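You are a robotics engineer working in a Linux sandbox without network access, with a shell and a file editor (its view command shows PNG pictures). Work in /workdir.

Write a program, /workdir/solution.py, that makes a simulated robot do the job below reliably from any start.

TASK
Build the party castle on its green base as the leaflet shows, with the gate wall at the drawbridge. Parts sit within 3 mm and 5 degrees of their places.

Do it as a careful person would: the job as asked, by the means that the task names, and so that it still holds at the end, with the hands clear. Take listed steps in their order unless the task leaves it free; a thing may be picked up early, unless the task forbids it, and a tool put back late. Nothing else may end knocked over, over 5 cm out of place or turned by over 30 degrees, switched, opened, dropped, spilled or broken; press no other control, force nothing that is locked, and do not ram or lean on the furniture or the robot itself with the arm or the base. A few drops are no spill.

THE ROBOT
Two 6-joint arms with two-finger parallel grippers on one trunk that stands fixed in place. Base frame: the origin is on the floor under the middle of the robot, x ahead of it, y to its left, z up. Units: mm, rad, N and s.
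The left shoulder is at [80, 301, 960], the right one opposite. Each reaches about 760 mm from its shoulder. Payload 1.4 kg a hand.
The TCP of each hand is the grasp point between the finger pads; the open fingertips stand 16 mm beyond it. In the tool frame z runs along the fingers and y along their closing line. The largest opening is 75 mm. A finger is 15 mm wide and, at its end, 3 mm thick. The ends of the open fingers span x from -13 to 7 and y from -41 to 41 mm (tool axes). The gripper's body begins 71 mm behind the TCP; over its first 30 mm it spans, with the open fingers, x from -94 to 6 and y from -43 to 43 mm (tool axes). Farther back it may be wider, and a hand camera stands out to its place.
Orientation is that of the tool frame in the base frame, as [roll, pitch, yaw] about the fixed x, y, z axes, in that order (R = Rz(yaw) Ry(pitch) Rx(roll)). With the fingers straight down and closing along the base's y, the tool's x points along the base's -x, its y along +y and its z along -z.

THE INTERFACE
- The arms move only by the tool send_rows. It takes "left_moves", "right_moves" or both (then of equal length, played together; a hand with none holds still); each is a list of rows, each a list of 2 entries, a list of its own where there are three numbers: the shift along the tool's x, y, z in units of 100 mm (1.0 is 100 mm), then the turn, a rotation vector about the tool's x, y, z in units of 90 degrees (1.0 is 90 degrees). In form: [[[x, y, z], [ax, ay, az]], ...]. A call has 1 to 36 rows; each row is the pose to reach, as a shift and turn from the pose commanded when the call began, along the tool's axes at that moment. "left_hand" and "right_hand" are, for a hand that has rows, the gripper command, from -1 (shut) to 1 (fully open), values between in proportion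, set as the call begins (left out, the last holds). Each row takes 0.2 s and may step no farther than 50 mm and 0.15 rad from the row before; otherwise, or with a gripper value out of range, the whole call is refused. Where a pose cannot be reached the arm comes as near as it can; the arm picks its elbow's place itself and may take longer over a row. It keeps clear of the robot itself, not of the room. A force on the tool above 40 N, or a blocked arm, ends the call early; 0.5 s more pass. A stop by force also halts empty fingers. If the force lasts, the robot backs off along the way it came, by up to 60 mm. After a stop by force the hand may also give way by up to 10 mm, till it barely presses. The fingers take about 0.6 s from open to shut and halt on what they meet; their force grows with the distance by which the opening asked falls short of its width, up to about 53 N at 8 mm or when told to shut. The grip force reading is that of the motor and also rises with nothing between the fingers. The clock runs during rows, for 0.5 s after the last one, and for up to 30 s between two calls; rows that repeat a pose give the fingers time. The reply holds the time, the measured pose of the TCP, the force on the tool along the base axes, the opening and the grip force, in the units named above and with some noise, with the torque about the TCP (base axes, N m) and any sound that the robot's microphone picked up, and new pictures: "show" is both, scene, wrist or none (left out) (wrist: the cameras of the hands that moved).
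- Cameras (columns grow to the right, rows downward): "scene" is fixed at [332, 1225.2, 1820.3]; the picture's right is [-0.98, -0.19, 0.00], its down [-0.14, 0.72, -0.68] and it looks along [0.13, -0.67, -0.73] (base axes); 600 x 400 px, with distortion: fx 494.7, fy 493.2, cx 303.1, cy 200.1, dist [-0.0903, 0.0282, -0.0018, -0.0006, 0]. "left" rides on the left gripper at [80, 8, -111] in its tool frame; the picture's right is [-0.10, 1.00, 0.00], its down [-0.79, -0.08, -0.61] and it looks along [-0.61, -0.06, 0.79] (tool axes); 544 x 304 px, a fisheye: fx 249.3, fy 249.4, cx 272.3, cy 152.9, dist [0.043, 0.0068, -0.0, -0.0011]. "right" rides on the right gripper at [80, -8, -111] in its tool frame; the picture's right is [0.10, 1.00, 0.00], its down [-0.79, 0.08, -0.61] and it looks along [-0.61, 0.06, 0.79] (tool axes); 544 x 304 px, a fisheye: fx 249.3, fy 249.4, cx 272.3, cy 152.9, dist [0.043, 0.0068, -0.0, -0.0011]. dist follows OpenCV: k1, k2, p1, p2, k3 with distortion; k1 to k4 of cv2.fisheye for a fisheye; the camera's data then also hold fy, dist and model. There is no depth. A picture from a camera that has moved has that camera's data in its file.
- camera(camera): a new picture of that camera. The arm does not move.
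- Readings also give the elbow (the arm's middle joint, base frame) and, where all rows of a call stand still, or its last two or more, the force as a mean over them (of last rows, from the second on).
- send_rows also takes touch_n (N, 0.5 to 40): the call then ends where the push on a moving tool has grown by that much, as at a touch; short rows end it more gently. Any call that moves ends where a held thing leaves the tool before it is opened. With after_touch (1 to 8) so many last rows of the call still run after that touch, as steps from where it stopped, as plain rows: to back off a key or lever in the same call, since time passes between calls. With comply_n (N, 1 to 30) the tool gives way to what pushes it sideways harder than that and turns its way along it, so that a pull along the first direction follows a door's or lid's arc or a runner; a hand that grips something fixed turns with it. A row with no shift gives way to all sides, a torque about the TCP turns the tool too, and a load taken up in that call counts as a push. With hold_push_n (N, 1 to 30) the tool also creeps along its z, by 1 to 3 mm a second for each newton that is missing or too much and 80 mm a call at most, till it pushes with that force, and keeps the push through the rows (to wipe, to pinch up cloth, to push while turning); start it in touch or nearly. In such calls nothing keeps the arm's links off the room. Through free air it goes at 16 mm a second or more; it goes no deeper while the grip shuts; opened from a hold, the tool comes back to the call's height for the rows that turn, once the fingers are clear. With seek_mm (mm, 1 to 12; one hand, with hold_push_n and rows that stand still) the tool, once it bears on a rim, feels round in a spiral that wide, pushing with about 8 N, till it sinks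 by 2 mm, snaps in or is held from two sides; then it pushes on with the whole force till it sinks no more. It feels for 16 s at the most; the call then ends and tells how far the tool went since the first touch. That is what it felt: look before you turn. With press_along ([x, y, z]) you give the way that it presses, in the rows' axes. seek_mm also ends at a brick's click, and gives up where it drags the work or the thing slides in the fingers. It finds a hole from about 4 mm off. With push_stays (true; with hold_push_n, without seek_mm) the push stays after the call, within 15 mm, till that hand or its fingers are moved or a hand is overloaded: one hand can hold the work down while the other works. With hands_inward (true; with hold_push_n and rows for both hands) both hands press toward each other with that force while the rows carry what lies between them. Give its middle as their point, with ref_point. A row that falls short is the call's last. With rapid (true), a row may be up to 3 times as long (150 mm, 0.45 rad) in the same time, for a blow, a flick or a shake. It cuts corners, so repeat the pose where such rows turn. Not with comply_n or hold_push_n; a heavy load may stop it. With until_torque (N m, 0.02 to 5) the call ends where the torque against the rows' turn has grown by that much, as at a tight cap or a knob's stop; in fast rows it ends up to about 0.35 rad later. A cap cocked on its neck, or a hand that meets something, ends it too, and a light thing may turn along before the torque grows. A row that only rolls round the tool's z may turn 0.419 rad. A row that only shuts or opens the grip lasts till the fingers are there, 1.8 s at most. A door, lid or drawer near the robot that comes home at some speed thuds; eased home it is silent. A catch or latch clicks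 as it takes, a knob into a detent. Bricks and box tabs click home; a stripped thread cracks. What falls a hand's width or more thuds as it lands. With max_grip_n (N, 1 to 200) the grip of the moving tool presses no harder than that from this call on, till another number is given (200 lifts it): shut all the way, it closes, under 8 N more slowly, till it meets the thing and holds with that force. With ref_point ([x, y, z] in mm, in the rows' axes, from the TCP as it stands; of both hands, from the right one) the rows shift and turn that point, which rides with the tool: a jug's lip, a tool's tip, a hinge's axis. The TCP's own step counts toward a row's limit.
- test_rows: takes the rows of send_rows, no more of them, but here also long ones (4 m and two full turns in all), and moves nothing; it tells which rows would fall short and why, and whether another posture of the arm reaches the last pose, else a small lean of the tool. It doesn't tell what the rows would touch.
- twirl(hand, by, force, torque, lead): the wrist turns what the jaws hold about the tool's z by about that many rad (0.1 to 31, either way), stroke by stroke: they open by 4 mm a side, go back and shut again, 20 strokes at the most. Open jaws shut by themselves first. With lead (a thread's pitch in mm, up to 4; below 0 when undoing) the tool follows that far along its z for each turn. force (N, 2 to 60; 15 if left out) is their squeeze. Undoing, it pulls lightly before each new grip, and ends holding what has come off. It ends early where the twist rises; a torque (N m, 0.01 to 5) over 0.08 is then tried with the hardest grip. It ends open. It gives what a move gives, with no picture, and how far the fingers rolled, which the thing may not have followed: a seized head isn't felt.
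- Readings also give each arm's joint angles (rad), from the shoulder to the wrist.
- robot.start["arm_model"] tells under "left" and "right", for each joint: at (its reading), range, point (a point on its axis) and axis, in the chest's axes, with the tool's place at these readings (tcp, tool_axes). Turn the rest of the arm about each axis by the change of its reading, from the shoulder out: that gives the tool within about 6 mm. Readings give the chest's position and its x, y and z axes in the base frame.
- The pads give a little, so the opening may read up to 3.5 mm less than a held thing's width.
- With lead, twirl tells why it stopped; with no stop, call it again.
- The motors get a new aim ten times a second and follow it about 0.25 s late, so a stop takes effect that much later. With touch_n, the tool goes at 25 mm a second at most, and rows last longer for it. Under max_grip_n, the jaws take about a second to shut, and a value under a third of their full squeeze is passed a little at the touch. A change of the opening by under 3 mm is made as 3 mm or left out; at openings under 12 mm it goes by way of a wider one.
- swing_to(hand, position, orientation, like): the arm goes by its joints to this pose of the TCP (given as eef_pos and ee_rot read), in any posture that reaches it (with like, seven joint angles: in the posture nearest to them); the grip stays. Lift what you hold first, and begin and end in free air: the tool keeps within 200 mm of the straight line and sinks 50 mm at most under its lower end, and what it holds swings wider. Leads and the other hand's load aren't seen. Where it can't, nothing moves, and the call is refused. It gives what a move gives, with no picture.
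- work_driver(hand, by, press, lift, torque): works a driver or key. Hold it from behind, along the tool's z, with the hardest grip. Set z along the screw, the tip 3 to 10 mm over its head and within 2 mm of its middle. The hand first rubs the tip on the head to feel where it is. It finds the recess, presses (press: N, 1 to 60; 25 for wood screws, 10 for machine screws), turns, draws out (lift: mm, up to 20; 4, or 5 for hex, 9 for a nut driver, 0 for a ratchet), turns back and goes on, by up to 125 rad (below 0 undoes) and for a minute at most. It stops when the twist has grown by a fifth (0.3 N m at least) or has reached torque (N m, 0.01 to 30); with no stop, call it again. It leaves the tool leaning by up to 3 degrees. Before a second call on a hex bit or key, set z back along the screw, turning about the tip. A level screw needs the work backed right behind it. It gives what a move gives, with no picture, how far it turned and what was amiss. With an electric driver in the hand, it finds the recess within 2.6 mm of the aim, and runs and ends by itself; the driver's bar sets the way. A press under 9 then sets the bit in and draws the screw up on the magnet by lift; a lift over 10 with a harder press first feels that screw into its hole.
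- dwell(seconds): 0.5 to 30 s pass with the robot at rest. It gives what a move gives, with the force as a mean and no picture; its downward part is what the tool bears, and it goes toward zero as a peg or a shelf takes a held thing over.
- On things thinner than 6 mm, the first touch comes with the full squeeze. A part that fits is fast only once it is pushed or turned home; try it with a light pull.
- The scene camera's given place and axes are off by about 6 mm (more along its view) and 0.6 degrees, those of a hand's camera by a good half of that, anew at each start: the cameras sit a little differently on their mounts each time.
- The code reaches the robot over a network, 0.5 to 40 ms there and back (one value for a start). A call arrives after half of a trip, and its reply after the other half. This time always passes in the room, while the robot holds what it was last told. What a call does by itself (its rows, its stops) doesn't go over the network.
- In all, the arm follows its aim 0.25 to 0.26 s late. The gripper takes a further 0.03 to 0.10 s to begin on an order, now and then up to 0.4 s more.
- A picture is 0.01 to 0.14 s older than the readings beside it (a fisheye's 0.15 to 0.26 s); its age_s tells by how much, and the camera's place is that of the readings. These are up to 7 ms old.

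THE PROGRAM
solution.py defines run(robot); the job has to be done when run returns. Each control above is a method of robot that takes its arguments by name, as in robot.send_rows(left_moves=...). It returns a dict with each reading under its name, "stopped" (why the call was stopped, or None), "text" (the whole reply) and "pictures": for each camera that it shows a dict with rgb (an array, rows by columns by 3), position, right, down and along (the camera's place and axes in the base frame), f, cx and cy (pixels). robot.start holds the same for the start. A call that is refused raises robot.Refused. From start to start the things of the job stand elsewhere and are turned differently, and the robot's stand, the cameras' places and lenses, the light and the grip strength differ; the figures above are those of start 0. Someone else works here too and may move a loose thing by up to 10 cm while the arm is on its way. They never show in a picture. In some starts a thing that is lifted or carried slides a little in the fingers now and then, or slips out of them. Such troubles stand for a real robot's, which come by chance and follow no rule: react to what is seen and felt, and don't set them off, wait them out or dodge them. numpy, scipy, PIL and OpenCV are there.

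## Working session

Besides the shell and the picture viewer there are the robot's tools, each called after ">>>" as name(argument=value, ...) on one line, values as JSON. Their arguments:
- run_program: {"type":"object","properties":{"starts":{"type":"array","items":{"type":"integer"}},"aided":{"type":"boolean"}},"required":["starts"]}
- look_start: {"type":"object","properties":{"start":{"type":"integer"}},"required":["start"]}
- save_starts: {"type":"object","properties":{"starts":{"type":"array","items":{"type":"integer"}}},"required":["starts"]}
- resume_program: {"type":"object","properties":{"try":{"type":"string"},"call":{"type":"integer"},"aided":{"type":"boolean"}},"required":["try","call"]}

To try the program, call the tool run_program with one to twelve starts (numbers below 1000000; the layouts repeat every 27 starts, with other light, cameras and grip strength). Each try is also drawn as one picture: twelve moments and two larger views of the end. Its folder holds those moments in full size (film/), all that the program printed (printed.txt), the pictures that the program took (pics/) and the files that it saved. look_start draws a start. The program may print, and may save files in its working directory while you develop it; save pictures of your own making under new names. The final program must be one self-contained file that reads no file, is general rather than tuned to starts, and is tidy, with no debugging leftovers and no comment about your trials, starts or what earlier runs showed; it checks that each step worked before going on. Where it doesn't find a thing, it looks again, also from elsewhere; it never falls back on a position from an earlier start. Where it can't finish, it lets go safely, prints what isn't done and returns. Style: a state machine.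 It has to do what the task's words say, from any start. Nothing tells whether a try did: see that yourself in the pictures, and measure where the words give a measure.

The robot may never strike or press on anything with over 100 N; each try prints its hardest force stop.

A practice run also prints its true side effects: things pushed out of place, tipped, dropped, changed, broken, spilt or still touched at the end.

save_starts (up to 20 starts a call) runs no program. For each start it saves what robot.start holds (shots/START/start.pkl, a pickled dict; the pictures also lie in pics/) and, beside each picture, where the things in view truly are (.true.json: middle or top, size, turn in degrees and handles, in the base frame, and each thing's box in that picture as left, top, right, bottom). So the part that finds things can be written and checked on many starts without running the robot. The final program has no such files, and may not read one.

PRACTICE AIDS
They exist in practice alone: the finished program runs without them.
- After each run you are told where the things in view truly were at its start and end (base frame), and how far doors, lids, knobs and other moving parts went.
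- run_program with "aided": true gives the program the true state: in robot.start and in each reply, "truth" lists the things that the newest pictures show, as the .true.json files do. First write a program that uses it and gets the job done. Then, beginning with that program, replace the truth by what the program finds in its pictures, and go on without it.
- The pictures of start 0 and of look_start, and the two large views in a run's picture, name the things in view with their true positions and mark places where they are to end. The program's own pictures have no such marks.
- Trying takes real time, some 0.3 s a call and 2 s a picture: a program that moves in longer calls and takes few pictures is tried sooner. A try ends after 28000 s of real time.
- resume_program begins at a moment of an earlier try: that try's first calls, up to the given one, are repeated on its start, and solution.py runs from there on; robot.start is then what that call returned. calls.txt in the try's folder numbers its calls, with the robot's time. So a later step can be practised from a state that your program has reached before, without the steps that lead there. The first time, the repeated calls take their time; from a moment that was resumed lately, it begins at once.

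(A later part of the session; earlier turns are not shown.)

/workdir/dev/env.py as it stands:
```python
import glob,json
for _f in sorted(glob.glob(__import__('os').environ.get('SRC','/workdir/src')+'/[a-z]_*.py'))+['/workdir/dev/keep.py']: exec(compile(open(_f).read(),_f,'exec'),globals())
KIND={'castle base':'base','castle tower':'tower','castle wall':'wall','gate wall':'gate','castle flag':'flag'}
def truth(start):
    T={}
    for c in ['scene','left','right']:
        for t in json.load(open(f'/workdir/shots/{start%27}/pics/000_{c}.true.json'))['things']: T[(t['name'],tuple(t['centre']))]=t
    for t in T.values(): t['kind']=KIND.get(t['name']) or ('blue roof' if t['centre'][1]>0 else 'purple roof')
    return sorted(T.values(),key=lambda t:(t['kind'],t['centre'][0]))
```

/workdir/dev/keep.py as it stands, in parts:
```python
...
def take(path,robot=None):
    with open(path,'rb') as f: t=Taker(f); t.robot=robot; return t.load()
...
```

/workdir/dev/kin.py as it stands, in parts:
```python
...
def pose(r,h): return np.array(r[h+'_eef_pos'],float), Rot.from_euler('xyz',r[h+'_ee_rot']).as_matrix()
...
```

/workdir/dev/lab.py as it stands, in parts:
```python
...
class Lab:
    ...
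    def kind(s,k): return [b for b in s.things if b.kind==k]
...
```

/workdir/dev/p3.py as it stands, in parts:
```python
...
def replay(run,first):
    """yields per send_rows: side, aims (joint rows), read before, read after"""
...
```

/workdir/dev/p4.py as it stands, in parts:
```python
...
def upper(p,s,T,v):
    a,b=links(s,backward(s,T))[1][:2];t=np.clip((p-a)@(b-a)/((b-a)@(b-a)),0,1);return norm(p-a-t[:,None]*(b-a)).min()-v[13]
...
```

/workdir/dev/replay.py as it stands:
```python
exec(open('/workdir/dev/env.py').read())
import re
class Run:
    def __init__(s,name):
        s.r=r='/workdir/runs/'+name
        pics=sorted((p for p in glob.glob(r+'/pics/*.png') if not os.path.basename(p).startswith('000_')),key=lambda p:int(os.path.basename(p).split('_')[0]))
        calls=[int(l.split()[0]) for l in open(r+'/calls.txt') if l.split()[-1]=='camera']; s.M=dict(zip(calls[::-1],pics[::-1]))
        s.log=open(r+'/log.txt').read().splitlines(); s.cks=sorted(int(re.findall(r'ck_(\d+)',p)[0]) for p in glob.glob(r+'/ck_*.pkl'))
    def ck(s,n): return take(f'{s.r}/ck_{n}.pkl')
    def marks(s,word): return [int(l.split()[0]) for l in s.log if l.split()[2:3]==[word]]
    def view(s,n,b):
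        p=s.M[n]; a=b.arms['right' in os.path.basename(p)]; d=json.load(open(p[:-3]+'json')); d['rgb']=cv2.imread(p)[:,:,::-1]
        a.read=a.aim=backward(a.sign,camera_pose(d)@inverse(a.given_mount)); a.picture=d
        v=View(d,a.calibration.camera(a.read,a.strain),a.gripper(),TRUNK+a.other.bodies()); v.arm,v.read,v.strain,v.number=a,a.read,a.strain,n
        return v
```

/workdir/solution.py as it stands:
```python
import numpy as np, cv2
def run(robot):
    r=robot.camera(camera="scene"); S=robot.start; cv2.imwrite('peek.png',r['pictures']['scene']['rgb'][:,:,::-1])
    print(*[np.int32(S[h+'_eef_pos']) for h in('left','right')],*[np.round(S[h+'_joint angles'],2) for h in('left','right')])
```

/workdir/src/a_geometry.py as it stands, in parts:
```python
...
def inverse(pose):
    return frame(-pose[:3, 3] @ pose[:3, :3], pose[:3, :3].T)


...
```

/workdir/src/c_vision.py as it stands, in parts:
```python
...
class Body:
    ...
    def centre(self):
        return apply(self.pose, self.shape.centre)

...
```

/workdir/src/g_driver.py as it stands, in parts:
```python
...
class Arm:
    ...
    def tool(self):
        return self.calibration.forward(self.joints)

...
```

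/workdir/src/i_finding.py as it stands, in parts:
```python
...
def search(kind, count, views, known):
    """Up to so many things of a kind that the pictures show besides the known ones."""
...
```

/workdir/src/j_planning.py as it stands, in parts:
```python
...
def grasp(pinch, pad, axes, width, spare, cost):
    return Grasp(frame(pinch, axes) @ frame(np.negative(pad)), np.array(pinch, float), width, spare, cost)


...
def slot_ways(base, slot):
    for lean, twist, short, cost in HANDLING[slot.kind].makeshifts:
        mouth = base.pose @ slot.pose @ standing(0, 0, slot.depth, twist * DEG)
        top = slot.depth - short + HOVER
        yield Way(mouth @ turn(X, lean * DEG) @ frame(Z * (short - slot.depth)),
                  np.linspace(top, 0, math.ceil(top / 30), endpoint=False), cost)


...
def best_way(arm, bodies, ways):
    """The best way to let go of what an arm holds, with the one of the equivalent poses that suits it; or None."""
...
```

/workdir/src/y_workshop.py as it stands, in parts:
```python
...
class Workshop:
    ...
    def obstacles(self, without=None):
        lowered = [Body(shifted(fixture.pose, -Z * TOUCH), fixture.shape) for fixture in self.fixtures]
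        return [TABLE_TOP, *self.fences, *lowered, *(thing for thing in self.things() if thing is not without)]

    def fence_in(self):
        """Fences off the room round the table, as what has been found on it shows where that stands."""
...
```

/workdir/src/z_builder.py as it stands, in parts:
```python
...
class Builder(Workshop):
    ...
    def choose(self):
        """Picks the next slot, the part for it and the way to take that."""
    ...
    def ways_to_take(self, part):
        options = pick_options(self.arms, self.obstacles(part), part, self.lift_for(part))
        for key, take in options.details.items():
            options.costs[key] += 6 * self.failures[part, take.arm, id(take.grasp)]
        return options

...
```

```bash
cd /workdir && mkdir -p cks4 && cat > dev/t78.py <<'E'
exec(open('/workdir/dev/replay.py').read())
import shutil
done={}
for r in sorted(glob.glob('runs/03[3-9]_*'))[::-1]:
    r=os.path.basename(r); s=int(r.split('start')[1])%27
    if s in done or not os.path.exists(f'runs/{r}/log.txt'): continue
    R=Run(r); ch=[(int(l.split()[0]),l) for l in R.log if l.split()[2:3]==['->']]
    w=[n for n,l in ch if 'wall' in l and n in R.cks]
    if not w or ch[0][0] not in R.cks: continue
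    shutil.copy(f'runs/{r}/ck_{w[0]}.pkl',f'cks4/{s}.pkl'); shutil.copy(f'runs/{r}/ck_{ch[0][0]}.pkl',f'cks/{s}.pkl'); done[s]=(r,w[0])
print(sorted(done.items()))
E
python3 dev/t78.py; cat > dev/t79.py <<'E'
exec(open('/workdir/dev/env.py').read())
if len(sys.argv)>2: exec(sys.argv[2])
for s in eval(sys.argv[1]):
    if not os.path.exists(f'cks4/{s}.pkl'): continue
    b=take(f'cks4/{s}.pkl'); out=[]; t=time.time()
    for a in b.arms: a.read=a.aim=a.parked.copy()
    b.fence_in(); b.unchecked=[]
    for step in range(12):
        if len(b.placed)>=8: break
        b.take=None; r=b.choose()
        if r!=b.approach: out.append('STUCK'); break
        k=b.take; T=k.pose@k.tool; p=b.part
        pk=b.ways_to_take(p); key=[q for q,v in pk.details.items() if v.grasp is k.grasp and v.arm is k.arm][0]
        tag=f"{p.kind[0].upper()}{k.arm.side[0]}{pk.costs[key]:.0f}"
        if b.rest is None:
            a=k.arm; a.load=p; a.hold=inverse(k.grasp.tool); a.release=24; w=best_way(a,b.obstacles(),slot_ways(b.base,b.slot)); a.load=None; tag+=f"+{w.cost:.0f}"
        if b.rest is not None or k.skew: tag+=f"({p.centre[0]:.0f} h{k.grasp.pinch[2]:.0f} t{math.acos(-k.grasp.tool[2,2])/DEG:.0f} s{k.skew/DEG:.0f})"
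        if b.rest is None: p.pose=b.base.pose@b.slot.pose; p.stance=b.slot.pose; b.placed[b.slot]=p
        else: p.pose=b.rest; tag+='>'
        out.append(tag)
    print(s,' '.join(out),'%.0fs'%(time.time()-t),flush=True)
E
export OMP_NUM_THREADS=1 OPENBLAS_NUM_THREADS=1; V="
for k in ('wall','gate'): HANDLING[k].skews=[(np.eye(3),0.,0.)]+[(m,c+(5 if a<7*DEG else 100),a) for m,c,a in skews(X,30,6,14)]"; (python3 dev/t79.py "range(0,27,2)" "$V" & python3 dev/t79.py "range(1,27,2)" "$V"; wait) | sort -n
```

```text
[(0, ('039_start189', 469)), (1, ('037_start163', 299)), (3, ('039_start192', 287)), (4, ('039_start193', 281)), (5, ('039_start194', 269)), (6, ('034_start141', 325)), (7, ('039_start196', 283)), (8, ('039_start197', 318)), (9, ('038_start171', 279)), (10, ('038_start172', 285)), (11, ('039_start173', 265)), (12, ('039_start201', 299)), (13, ('038_start175', 266)), (14, ('034_start149', 320)), (15, ('034_start150', 274)), (16, ('038_start178', 278)), (17, ('039_start152', 341)), (18, ('034_start153', 339)), (19, ('039_start181', 285)), (20, ('034_start155', 323)), (21, ('039_start156', 287)), (22, ('038_start184', 292)), (23, ('038_start185', 275)), (24, ('038_start186', 298)), (25, ('039_start160', 307)), (26, ('037_start188', 301))]
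0 Wl0+0 Wr0+0 Wl0+6 Gr0+0 17s
1 Wl0+0 Wr1+3 Wr107+10(625 h49 t52 s18) Gr0+0 16s
3 Wr0+0 Wl0+0 Wr0+3 Gr0+0 21s
4 Wr0+0 Wl0+2 Wr1+10 Gr0+0 16s
5 Wr2+0 Wr1+10 Wl0+10 Gr0+0 16s
6 Wr0+0 Wr0+0 Wr11+18(587 h36 t60 s6) Gr0+0 16s
7 Wr0+0 Wr2+3 Wl0+2 Gr0+0 16s
8 Wr0+0 Wr0+0 Wr0+0 Gr0+0 22s
9 Wr0+0 Wr0+0 Wl0+0 Gr0+0 18s
10 Wr0+2 Wr0+0 Wl0+2 Gr0+0 17s
11 Wr0+2 Wl0+0 Wr7+0(570 h49 t23 s6) Gr0+2 18s
12 Wr0+0 Wr0+0 Wr0+0 Gr0+0 24s
13 Wr0+0 Wr0+0 Wr0+0 Gr0+0 21s
14 Wr0+2 Wr0+0 Wl0+2 Gr0+0 15s
15 Wr0+0 Wr0+0 Wr0+0 Gr0+0 19s
16 Wr0+0 Wr0+0 Wr0+0 Gr0+0 22s
17 Wl0+2 Wl2+10 Wr111+2(621 h49 t38 s24) Gl0+2 15s
18 Wl0+3 Wr3+10 Wr107+0(633 h49 t23 s18) Gr0+0 17s
19 Wr0+0 Wr0+0 Wr1+3 Gr0+2 17s
20 Wr0+0 Wl0+0 Wr0+0 Gr0+0 18s
21 Wl0+0 Wr0+0 Wl1+5 Gr0+0 19s
22 Wl0+0 Wr1+3 Wl0+14 Gr0+0 14s
23 Wr0+0 Wr0+0 Wl0+0 Gr0+0 18s
24 Wl0+0 Wr0+0 Wr0+2 Gr0+0 20s
25 Wr0+0 Wl1+6 Wr8+5(614 h49 t52 s6) Gr0+0 14s
26 Wl0+0 Wr0+0 Wl0+3 Gl0+0 20s
```

```bash
cd /workdir && cat > dev/t80.py <<'E'
import glob,re,collections,numpy as np,sys
out=[]
for f in sorted(glob.glob('/workdir/runs/%s_*/log.txt'%sys.argv[1])):
    L=open(f).read().splitlines(); kind=None
    for i,l in enumerate(L):
        w=l.split()
        if w[2:3]==['->']: kind=next(k for k in('tower','wall','gate','roof','flag') if k in l)
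        if w[2:3]==['CHECK_PLACE'] and kind in('wall','gate'):
            o=[np.array(re.search(r'off \[(.*?)\]',m)[1].split(),float) for m in (L[i-2],next(m for m in L[i:] if ' off [' in m))]
            out.append((o[0][2],np.hypot(*o[0][3:5]),o[1][2],f.split('/')[3].replace('start',''),w[0]))
print(len(out),np.histogram([o[0] for o in out],[-5,4,12,20,28,36,50,66,90])[0])
print(*['%.0f L%.0f>%.1f %s@%s'%o for o in out if o[0]>34 or o[2]>1.5],sep='; ')
E
python3 dev/t80.py '03[0-9]'
```

```text
132 [88 13 14  9  3  4  0  1]
73 L6>-0.2 034_152@430; 44 L4>0.9 037_163@406; 37 L3>-0.2 038_184@435; 36 L3>0.4 039_193@408; 43 L3>0.2 039_194@370; 34 L3>1.1 039_194@432
```

```bash
cd /workdir && sed -n '/^def finger_solids/,/^def limb_shape/p' src/d_arm.py; cat src/a_geometry.py | grep -A3 "^def \(nudge\|difference\|shifted\|frame\|standing\|turn\)("
```

```text
def finger_solids(sign, opening):
    """One finger, from sections at its depths: (z, far edge's x, pad's recess, thickness)."""
    sections = [(16, -5.8, -0.2, 2.75), (-11.2, -29.7, 0.93, 7.5), (-30, -46.3, 1.7, 15.25), (-44, -67, 2.2, 20.5),
                (-50, -93, 2.5, 23.5), (-72, -93, 2.5, 24)]
    rings = [[(x, sign * (opening / 2 + y), z) for x in (6.15, far) for y in (recess, thick)] for z, far, recess, thick in sections]
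    return [Solid(rings[0] + rings[1], "black"), Solid(rings[1] + rings[2], "black"),
            Solid(rings[2] + rings[3]), Solid(rings[3] + rings[4] + rings[5])]


@functools.lru_cache(maxsize=None)
def hand_shape(opening):
    """The gripper in its tool frame, open by so many (whole) mm."""
    rails = box((-94, 6), (-43, 43), (-101, -73))
    rack = box((-10, 6), (-41, 41), (-76, -62))
    return Shape([*finger_solids(1, opening), *finger_solids(-1, opening), rails, rack], spacing=2.0)


@functools.lru_cache(maxsize=None)
def wrist_shape(sign):
    """What lies behind the gripper, in its tool frame: the motor housing, and the camera on its stick."""
    housing = Solid(np.add(circle(32, -101, 8) + circle(32, -196, 8), (-44, 0, 0)))
    camera = box((67, 93), (8 * sign - 13, 8 * sign + 13), (-128, -100))
    return Shape([housing, camera, box((-10, 70), (8 * sign - 7, 8 * sign + 7), (-130, -103))])


@functools.lru_cache(maxsize=None)
def limb_shape(length, radius):
def frame(position=(0, 0, 0), axes=None):
    pose = np.eye(4)
    pose[:3, 3] = position
    if axes is not None:
--
def turn(axis, angle):
    return frame(axes=rotation(axis * angle))


def standing(x, y, z, yaw=0.0):
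    return frame((x, y, z), rotation(Z * yaw))


--
def nudge(pose, step):
    """Shifts a pose and turns it about its own origin, both along the outer axes."""
    return frame(pose[:3, 3] + step[:3], rotation(step[3:]) @ pose[:3, :3])

--
def difference(pose, other):
    """The step that nudges `other` into `pose`."""
    return np.concatenate([pose[:3, 3] - other[:3, 3], rotvec(pose[:3, :3] @ other[:3, :3].T)])

--
def shifted(pose, shift):
    return frame(shift) @ pose
```

```bash
cd /workdir && echo "parts=99 troubles=8 views=1" > dev/options.txt && dev/build.sh dev/m_run.py; wc -l src/*.py solution.py; cat dev/build.sh; cat src/j_planning.py
```

```text
   103 src/a_geometry.py
   244 src/b_shapes.py
   241 src/c_vision.py
   125 src/d_arm.py
    81 src/e_calibration.py
   160 src/f_space.py
   199 src/g_driver.py
   232 src/i_finding.py
   282 src/j_planning.py
   360 src/y_workshop.py
   521 src/z_builder.py
  2761 solution.py
  5309 total
#!/bin/sh
# build.sh [dev main file]
cd /workdir
if [ -n "$1" ]; then cat src/[a-z]_*.py dev/keep.py "$@" > solution.py; else cat src/[a-z]_*.py > solution.py; fi
python3 -m py_compile solution.py


# ---------------------------------------------------------------- grasps and plans

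SNUG = 3.5  # the least clearance of a hand at a grasp unless there is no other way, in mm
BACK_OFF, LIFT, HOVER = 55.0, 34.0, 14.0
FLAG_DEPTH = 21.0

# A way to hold a part: the tool's pose and the point between the pads in the part's frame, the part's width there,
# how much wider the fingers are to open, and how little it is liked.
Grasp = collections.namedtuple("Grasp", "tool pinch width spare cost")


def grasp(pinch, pad, axes, width, spare, cost):
    return Grasp(frame(pinch, axes) @ frame(np.negative(pad)), np.array(pinch, float), width, spare, cost)


def tower_grasps():
    return [grasp((0, 0, height), (-5, 0, 2), tool_axes(0.0, tilt * DEG), 2 * TOWER_HALF, 26,
                  min(((tilt - 20) / 40) ** 2, 5 + abs(tilt) / 60) + abs(72 - height) / 25)
            for height in (84, 72, 56, 42, 28) for tilt in np.arange(-150, 151, 7.5)]


def wall_grasps(height):
    faces = [grasp((x, 0, height - depth), (-3, 0, 7), tool_axes(0.0, tilt * DEG), WALL_THICK, 26,
                   ((tilt - 20) / 40) ** 2 + abs(x) / 25 + (26 - depth) / 16)
             for depth in (13, 26) for x in (-42, -28, -14, 0, 14, 28, 42) for tilt in np.arange(-60, 91, 7.5)]
    flat = rotation(X * math.pi / 2)
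    edges = [grasp((x, 0, height / 2), (6 * np.sign(tilt), 0, 14.5), flat @ tool_axes(0.0, tilt * DEG), height, 13, 8)
             for x in (-30, 30) for tilt in (-30, -15, 0, 15, 30, 45)]
    return faces + edges * (height < FULL_OPENING - 8)


def roof_grasps():
    return [grasp((0, 0, 2.5 + 6 * (abs(math.cos(tilt)) + abs(math.sin(tilt)))), (0, 0, 10), tool_axes(0.0, tilt),
                  2 * ROOF_RADIUS, 21, ((tilt / DEG - 15) / 40) ** 2) for tilt in np.arange(-150, 151, 7.5) * DEG]


def flag_grasps():
    return [grasp((2, 0, 50), (-2, 0, 7), tool_axes(heading, tilt * DEG), 2 * POLE_RADIUS, 24, ((tilt - 20) / 40) ** 2)
            for heading in (0.0, math.pi) for tilt in np.arange(-45, 91, 7.5)]


def skews(axis, most, step, price):
    """Turns by which the fingers may stand askew to a part, which then turns into line as they shut; with their costs."""
    return [(rotation(axis * sign * angle * DEG), price * (angle / most) ** 1.5 + 0.5, angle * DEG)
            for angle in np.arange(step, most + 1, step) for sign in (-1, 1)]


class Handling:
    """How a kind of part may be gripped and put down, and how exactly it has to be brought to its place."""

    def __init__(self, grasps, symmetry, askew, force, play, levers, rests, regrasp, makeshifts=()):
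        """`levers` tell how many mm of the play a rad of lean and a rad of turn use up. `rests` are the leans and turns
        in which it may be set down, and `regrasp` is the cost of that. `makeshifts` are the ways to let it go before
        it is home, each as its lean, its turn, how far it still has to slide, and the cost of that."""
        self.grasps, self.force, self.play, self.rests, self.regrasp = grasps, force, play, rests, regrasp
        self.sturdy = regrasp < 20  # whether it can be set down anywhere without risk
        self.weights = np.array([1, 1, 1, levers[0], levers[0], levers[1]])
        self.tools = np.array([each.tool for each in grasps])
        self.pinches = np.array([each.pinch for each in grasps])
        self.costs = np.array([each.cost for each in grasps])
        self.openings = np.array([each.width + each.spare for each in grasps])
        self.releases = np.minimum(self.openings, [each.width + 18 for each in grasps])
        self.symmetries = np.array([turn(Z, k * 2 * math.pi / symmetry) for k in range(symmetry)])
        self.skews = [(np.eye(3), 0.0, 0.0), *askew]
        self.makeshifts = [(0, 0, 0, 0.0), *makeshifts]


WALL_MAKESHIFTS = [(0, 0, short, short / 5) for short in (8, 16, 24, 32)] + [
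    (sign * lean, 0, short, 5 + 1.5 * lean) for lean, short in ((3, 40), (6, 62), (9, 72)) for sign in (-1, 1)]
FLAG_MAKESHIFTS = [(sign * lean, 0, 0, 1 + lean / 2) for lean in (3, 6) for sign in (-1, 1)] + [
    (0, sign * angle, 0, 6 + angle / 8) for angle in (20, 40, 60) for sign in (-1, 1)]
TOWER_SKEWS = skews(Z, 24, 12, 3) + skews(X, 30, 10, 4)
TOWER_SKEWS += [(first @ second, 4 + cost + more, max(angle, other)) for first, cost, angle in skews(Z, 24, 12, 3)
                for second, more, other in skews(X, 30, 15, 4)]
SHORT_GRIPS = [(0, 0.0), (12, 3.0)]  # how far the fingers may stop short on a tower, and the cost of that
UPRIGHT = [(0, yaw) for yaw in range(0, 360, 45)]
ROOF_HANDLING = Handling(roof_grasps(), 24, [], 25, 0.8, (15, 0), UPRIGHT[:1], 12)
HANDLING = {
    "tower": Handling(tower_grasps(), 4, TOWER_SKEWS, 30, 0.55, (14, 22),
                      [(0, yaw) for yaw in (0, 30, 60)] + [(90, yaw) for yaw in range(0, 360, 30)], 12),
    "wall": Handling(wall_grasps(WALL_HEIGHT), 2, skews(X, 28, 4, 14), 25, 0.7, (28, 53), UPRIGHT[:4], 60, WALL_MAKESHIFTS),
    "gate": Handling(wall_grasps(GATE_HEIGHT), 2, skews(X, 28, 4, 14), 25, 0.7, (28, 53), UPRIGHT[:4], 60, WALL_MAKESHIFTS),
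    "blue roof": ROOF_HANDLING, "purple roof": ROOF_HANDLING,
    "flag": Handling(flag_grasps(), 1, skews(Z, 56, 8, 5), 20, 0.6, (12, 7), UPRIGHT, np.inf, FLAG_MAKESHIFTS),
}


class Slot:
    """A place in the castle: the part's pose in the base's frame, how far above that it enters its socket,
    grooves or hole, and the places whose parts hold it."""

    def __init__(self, name, kind, pose, depth, supports=()):
        self.name, self.kind, self.pose, self.depth, self.supports = name, kind, pose, depth, supports


CORNERS = ("front left", "front right", "back right", "back left")
TOWER_TOP = TOWER_HEIGHT - SOCKET_DEPTH
TOWERS = [Slot(f"{name} tower", "tower", standing(x, y, -SOCKET_DEPTH), SOCKET_DEPTH) for name, (x, y) in zip(CORNERS, SOCKETS)]
WALLS = [Slot(name, kind, standing(*np.add(SOCKETS[i - 1], SOCKETS[i]) / 2, 0, (i + 1) % 2 * math.pi / 2), TOWER_TOP,
              (TOWERS[i - 1], TOWERS[i]))
         for i, (name, kind) in enumerate([("left wall", "wall"), ("gate", "gate"), ("right wall", "wall"), ("back wall", "wall")])]
ROOFS = [Slot(f"{name} roof", f"{colour} roof", shifted(tower.pose, Z * TOWER_HEIGHT), PEG_HEIGHT, (tower,))
         for name, tower, colour in zip(CORNERS, TOWERS, ("purple", "blue", "purple", "blue"))]
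FLAGS = [Slot(f"{name} flag", "flag", shifted(roof.pose, Z * (ROOF_HEIGHT - FLAG_DEPTH)), FLAG_DEPTH, (roof,))
         for name, roof in zip(CORNERS, ROOFS)]
STEPS = [TOWERS, [WALLS[0], *WALLS[2:]], [WALLS[1]], ROOFS, FLAGS]

# A way to let go of a part: its pose then, the heights above that to come down through, and the cost.
Way = collections.namedtuple("Way", "pose rises cost")


def slot_ways(base, slot):
    for lean, twist, short, cost in HANDLING[slot.kind].makeshifts:
        mouth = base.pose @ slot.pose @ standing(0, 0, slot.depth, twist * DEG)
        top = slot.depth - short + HOVER
        yield Way(mouth @ turn(X, lean * DEG) @ frame(Z * (short - slot.depth)),
                  np.linspace(top, 0, math.ceil(top / 30), endpoint=False), cost)


def backed_off(tools, distance):
    """Tool poses drawn away from a part, half upward and half back along the fingers."""
    poses = np.array(tools)
    poses[..., :3, 3] += distance * unit(Z - poses[..., :3, 2])
    return poses


def ease(arm, bodies, tools, opening, rises, daring=False):
    """The cost of coming to each tool pose, of leaving it, and of rising from it by the given heights; inf if it can't.
    With `daring`, the last margins are given up."""
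    costs, index = np.full(len(tools), np.inf), np.arange(len(tools))
    moves = [lambda poses: poses, lambda poses: backed_off(poses, BACK_OFF), lambda poses: backed_off(poses, 20)]
    moves += [functools.partial(shifted, shift=Z * rise) for rise in rises]
    postures, slack = [], np.full(len(tools), 1.0)
    for move in moves:
        joints = np.full((len(tools), 6), np.nan)
        joints[index] = arm.calibration.backward(move(tools[index]))
        slack[index] = np.minimum(slack[index], arm.calibration.leeway(joints[index]))
        index = index[slack[index] > (-0.05 if daring else -0.02)]
        postures.append(joints)
    space, room = Space(arm, bodies + arm.other.bodies(arm.other.parked), opening), np.full(len(tools), 12.0)
    for joints in postures:
        if len(index):
            room[index] = np.minimum(room[index], space.clearance(joints[index], 12.0))
            index = index[room[index] >= (-2.0 if daring else 1.0)]
    costs[index] = (4 * ((12 - room) / 8.5) ** 2 + 10 * np.maximum(0, SNUG - room)
                    + 3 * np.maximum(0, 1 - slack / 0.3) ** 2 + 800 * np.maximum(0, -slack))[index]
    return costs


class Options:
    """For each arm and each grasp of a part, the cheapest way found to have the hand there."""

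    def __init__(self, handling):
        self.handling = handling
        self.costs = np.full((2, len(handling.grasps)), np.inf)
        self.details = {}

    def offer(self, arms, bodies, pose, tools, openings, rises, cost, skew=0.0):
        """Tries tool poses, given in the part's frame, and keeps those that are cheaper than what is known."""
        poses = pose @ self.handling.symmetries
        for (side, arm), opening in itertools.product(enumerate(arms), np.unique(openings)):
            grasps = np.flatnonzero((openings == opening) & (self.costs[side] > cost))
            if len(grasps):
                tried = (poses[:, None] @ tools[grasps]).reshape(-1, 4, 4)
                costs = cost + ease(arm, bodies, tried, opening, rises).reshape(len(poses), -1)
                for index, best, least in zip(grasps, costs.argmin(0), costs.min(0)):
                    if least < self.costs[side, index]:
                        self.costs[side, index] = least
                        self.details[side, index] = Take(arm, self.handling.grasps[index], poses[best], tools[index],
                                                         opening, max(rises), skew)


# How a part is taken: `pose` is the one of its equivalent poses that `tool` is given in.
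Take = collections.namedtuple("Take", "arm grasp pose tool opening lift skew")


def pick_options(arms, bodies, part, lift):
    """The ways to take a part where it is."""
    handling = HANDLING[part.kind]
    options = Options(handling)
    for (short, price), (twist, cost, angle) in itertools.product(SHORT_GRIPS[:1 + (part.kind == "tower")], handling.skews):
        tools = handling.tools @ frame(-Z * short)
        tools[:, :3, :3] = twist @ tools[:, :3, :3]
        tools[:, :3, 3] = handling.pinches + (tools[:, :3, 3] - handling.pinches) @ twist.T
        openings = np.minimum(handling.openings + 6 * round(9 * math.sin(angle)), FULL_OPENING)
        options.offer(arms, bodies + [part], part.pose, tools, openings, [lift], cost + price, angle)
    return options


def put_options(arms, bodies, kind, ways):
    """The ways to let go of a part; where it then rests freely, they are also ways to take it up again."""
    handling = HANDLING[kind]
    options = Options(handling)
    for way in ways:
        options.offer(arms, bodies, way.pose, handling.tools, handling.releases, way.rises, way.cost)
    return options


def cheapest(first, second):
    """The cost of the best grasp that suits both, and how it is taken."""
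    total = first.costs + second.costs + 2 * first.handling.costs
    return total.min(), first.details.get(np.unravel_index(total.argmin(), total.shape))


def best_way(arm, bodies, ways):
    """The best way to let go of what an arm holds, with the one of the equivalent poses that suits it; or None."""
    handling, ways = HANDLING[arm.load.kind], list(ways)
    poses = np.array([way.pose for way in ways])[:, None] @ handling.symmetries
    costs = np.array([way.cost + ease(arm, bodies, own @ inverse(arm.hold), arm.release, way.rises, daring=True)
                      for way, own in zip(ways, poses)])
    way, symmetry = np.unravel_index(costs.argmin(), costs.shape)
    return ways[way]._replace(pose=poses[way, symmetry]) if np.isfinite(costs.min()) else None


FLAG_SKIN = np.vstack([solid.skin(1.5)[0] for solid in SHAPES["flag"].solids])


def flag_offsets(tools, pose, twist):
    """How far each point of a flag lies from the middle of the fingers, toward the one that would turn it back by `twist`,
    for each tool pose; NaN for points that the pads would pass by."""
    x, y, z = np.moveaxis((apply(pose, FLAG_SKIN) - tools[:, None, :3, 3]) @ tools[:, :3, :3], -1, 0)
    sides = np.sign(twist * tools[:, :3, 1] @ pose[:3, 1])
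    return np.where((z < 16) & (x < 6) & (x > -6 - 0.88 * (16 - z)), sides[:, None] * y, np.nan)


def touching(tool, pose, twist):
    """The opening at which a finger meets a flag."""
    return 2 * np.fmax.reduce(flag_offsets(tool[None], pose, twist)[0])


def way_to_turn(arms, bodies, flag, twist):
    """The best place for a hand to turn a flag back by `twist` with one finger, while the other stays clear; or None."""
    goal = flag.pose @ turn(Z, -twist)
    tools = np.array([goal @ frame((radius, 0, FLAG_HEIGHT - PENNANT_HEIGHT / 2), tool_axes(heading * DEG, tilt * DEG)) @ frame(-Z * 7)
                      for radius in (20, 26) for tilt in range(-45, 91, 15) for skew in range(-60, 61, 10)
                      for heading in (skew, skew + 180)])
    offsets = flag_offsets(tools, goal, twist)
    front, back = np.fmax.reduce(offsets, 1), np.fmin.reduce(offsets, 1)
    levers = np.where(offsets > front[:, None] - 1.5, FLAG_SKIN[:, 0], np.inf).min(1)
    squareness = tools[:, :3, 1] @ goal[:3, 1]
    tools[:, :3, 3] += (np.sign(twist * squareness) * ((front + back) / 2 - 8))[:, None] * tools[:, :3, 1]
    start = np.fmax.reduce(flag_offsets(tools, flag.pose, twist), 1)
    usable = (levers > 10) & (start < FULL_OPENING / 2 - 5)
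    tools, costs = tools[usable], (80 / levers + 3 / squareness ** 2 + 2 * tools[:, 2, 2])[usable]
    costs = np.array([costs + ease(arm, bodies + [flag], tools, FULL_OPENING, []) + ease(arm, bodies, tools, 18, []) for arm in arms])
    if not np.isfinite(costs).any():
        return None
    side, best = np.unravel_index(costs.argmin(), costs.shape)
    return Take(arms[side], None, goal, inverse(goal) @ tools[best], FULL_OPENING, 0.0, 0.0)


def ranked_jobs(now, later):
    """Pairs of a slot and a part, best first, from their costs at present and once the other slots are filled."""
    slots, parts = (list(dict.fromkeys(pair[k] for pair in now)) for k in (0, 1))

    def total(pair):
        others = [slot for slot in slots if slot is not pair[0]]
        spare = [part for part in parts if part is not pair[1]] + [None] * (len(slots) - len(parts))
        return 1.05 * now[pair] + min(sum(later.get(other, 1000) for other in zip(others, order))
                                      for order in itertools.permutations(spare))

    return sorted(now, key=total)


def rough_cost(pick, put):
    """The cost of taking a part to a slot, with a guess at that of setting it down on the way, or of changing hands."""
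    picks, puts = np.minimum(pick.costs.min(1), 60), np.minimum(put.costs.min(1), 60)
    return min(cheapest(pick, put)[0], 2.5 * min(pick.handling.regrasp, 100) + min((picks + puts).min(), 25 + picks.min() + puts.min()))


def squared(hold, grasp):
    """A part's pose in the tool frame once the fingers have turned it into line and pushed it to their middle."""
    pinch, normal = apply(hold, grasp.pinch), hold[:3, :3] @ grasp.tool[:3, 1]
    twist = unit(cross(normal, Y)) * math.acos(min(1.0, normal[1]))
    return frame(pinch * [1, 0, 1], rotation(twist) @ hold[:3, :3]) @ frame(-grasp.pinch)


def nearest_like(pose, kind, other):
    """Of the poses in which a part looks the same, the one nearest to another."""
    return min(pose @ HANDLING[kind].symmetries, key=lambda each: norm(difference(each, other)[3:]))
```

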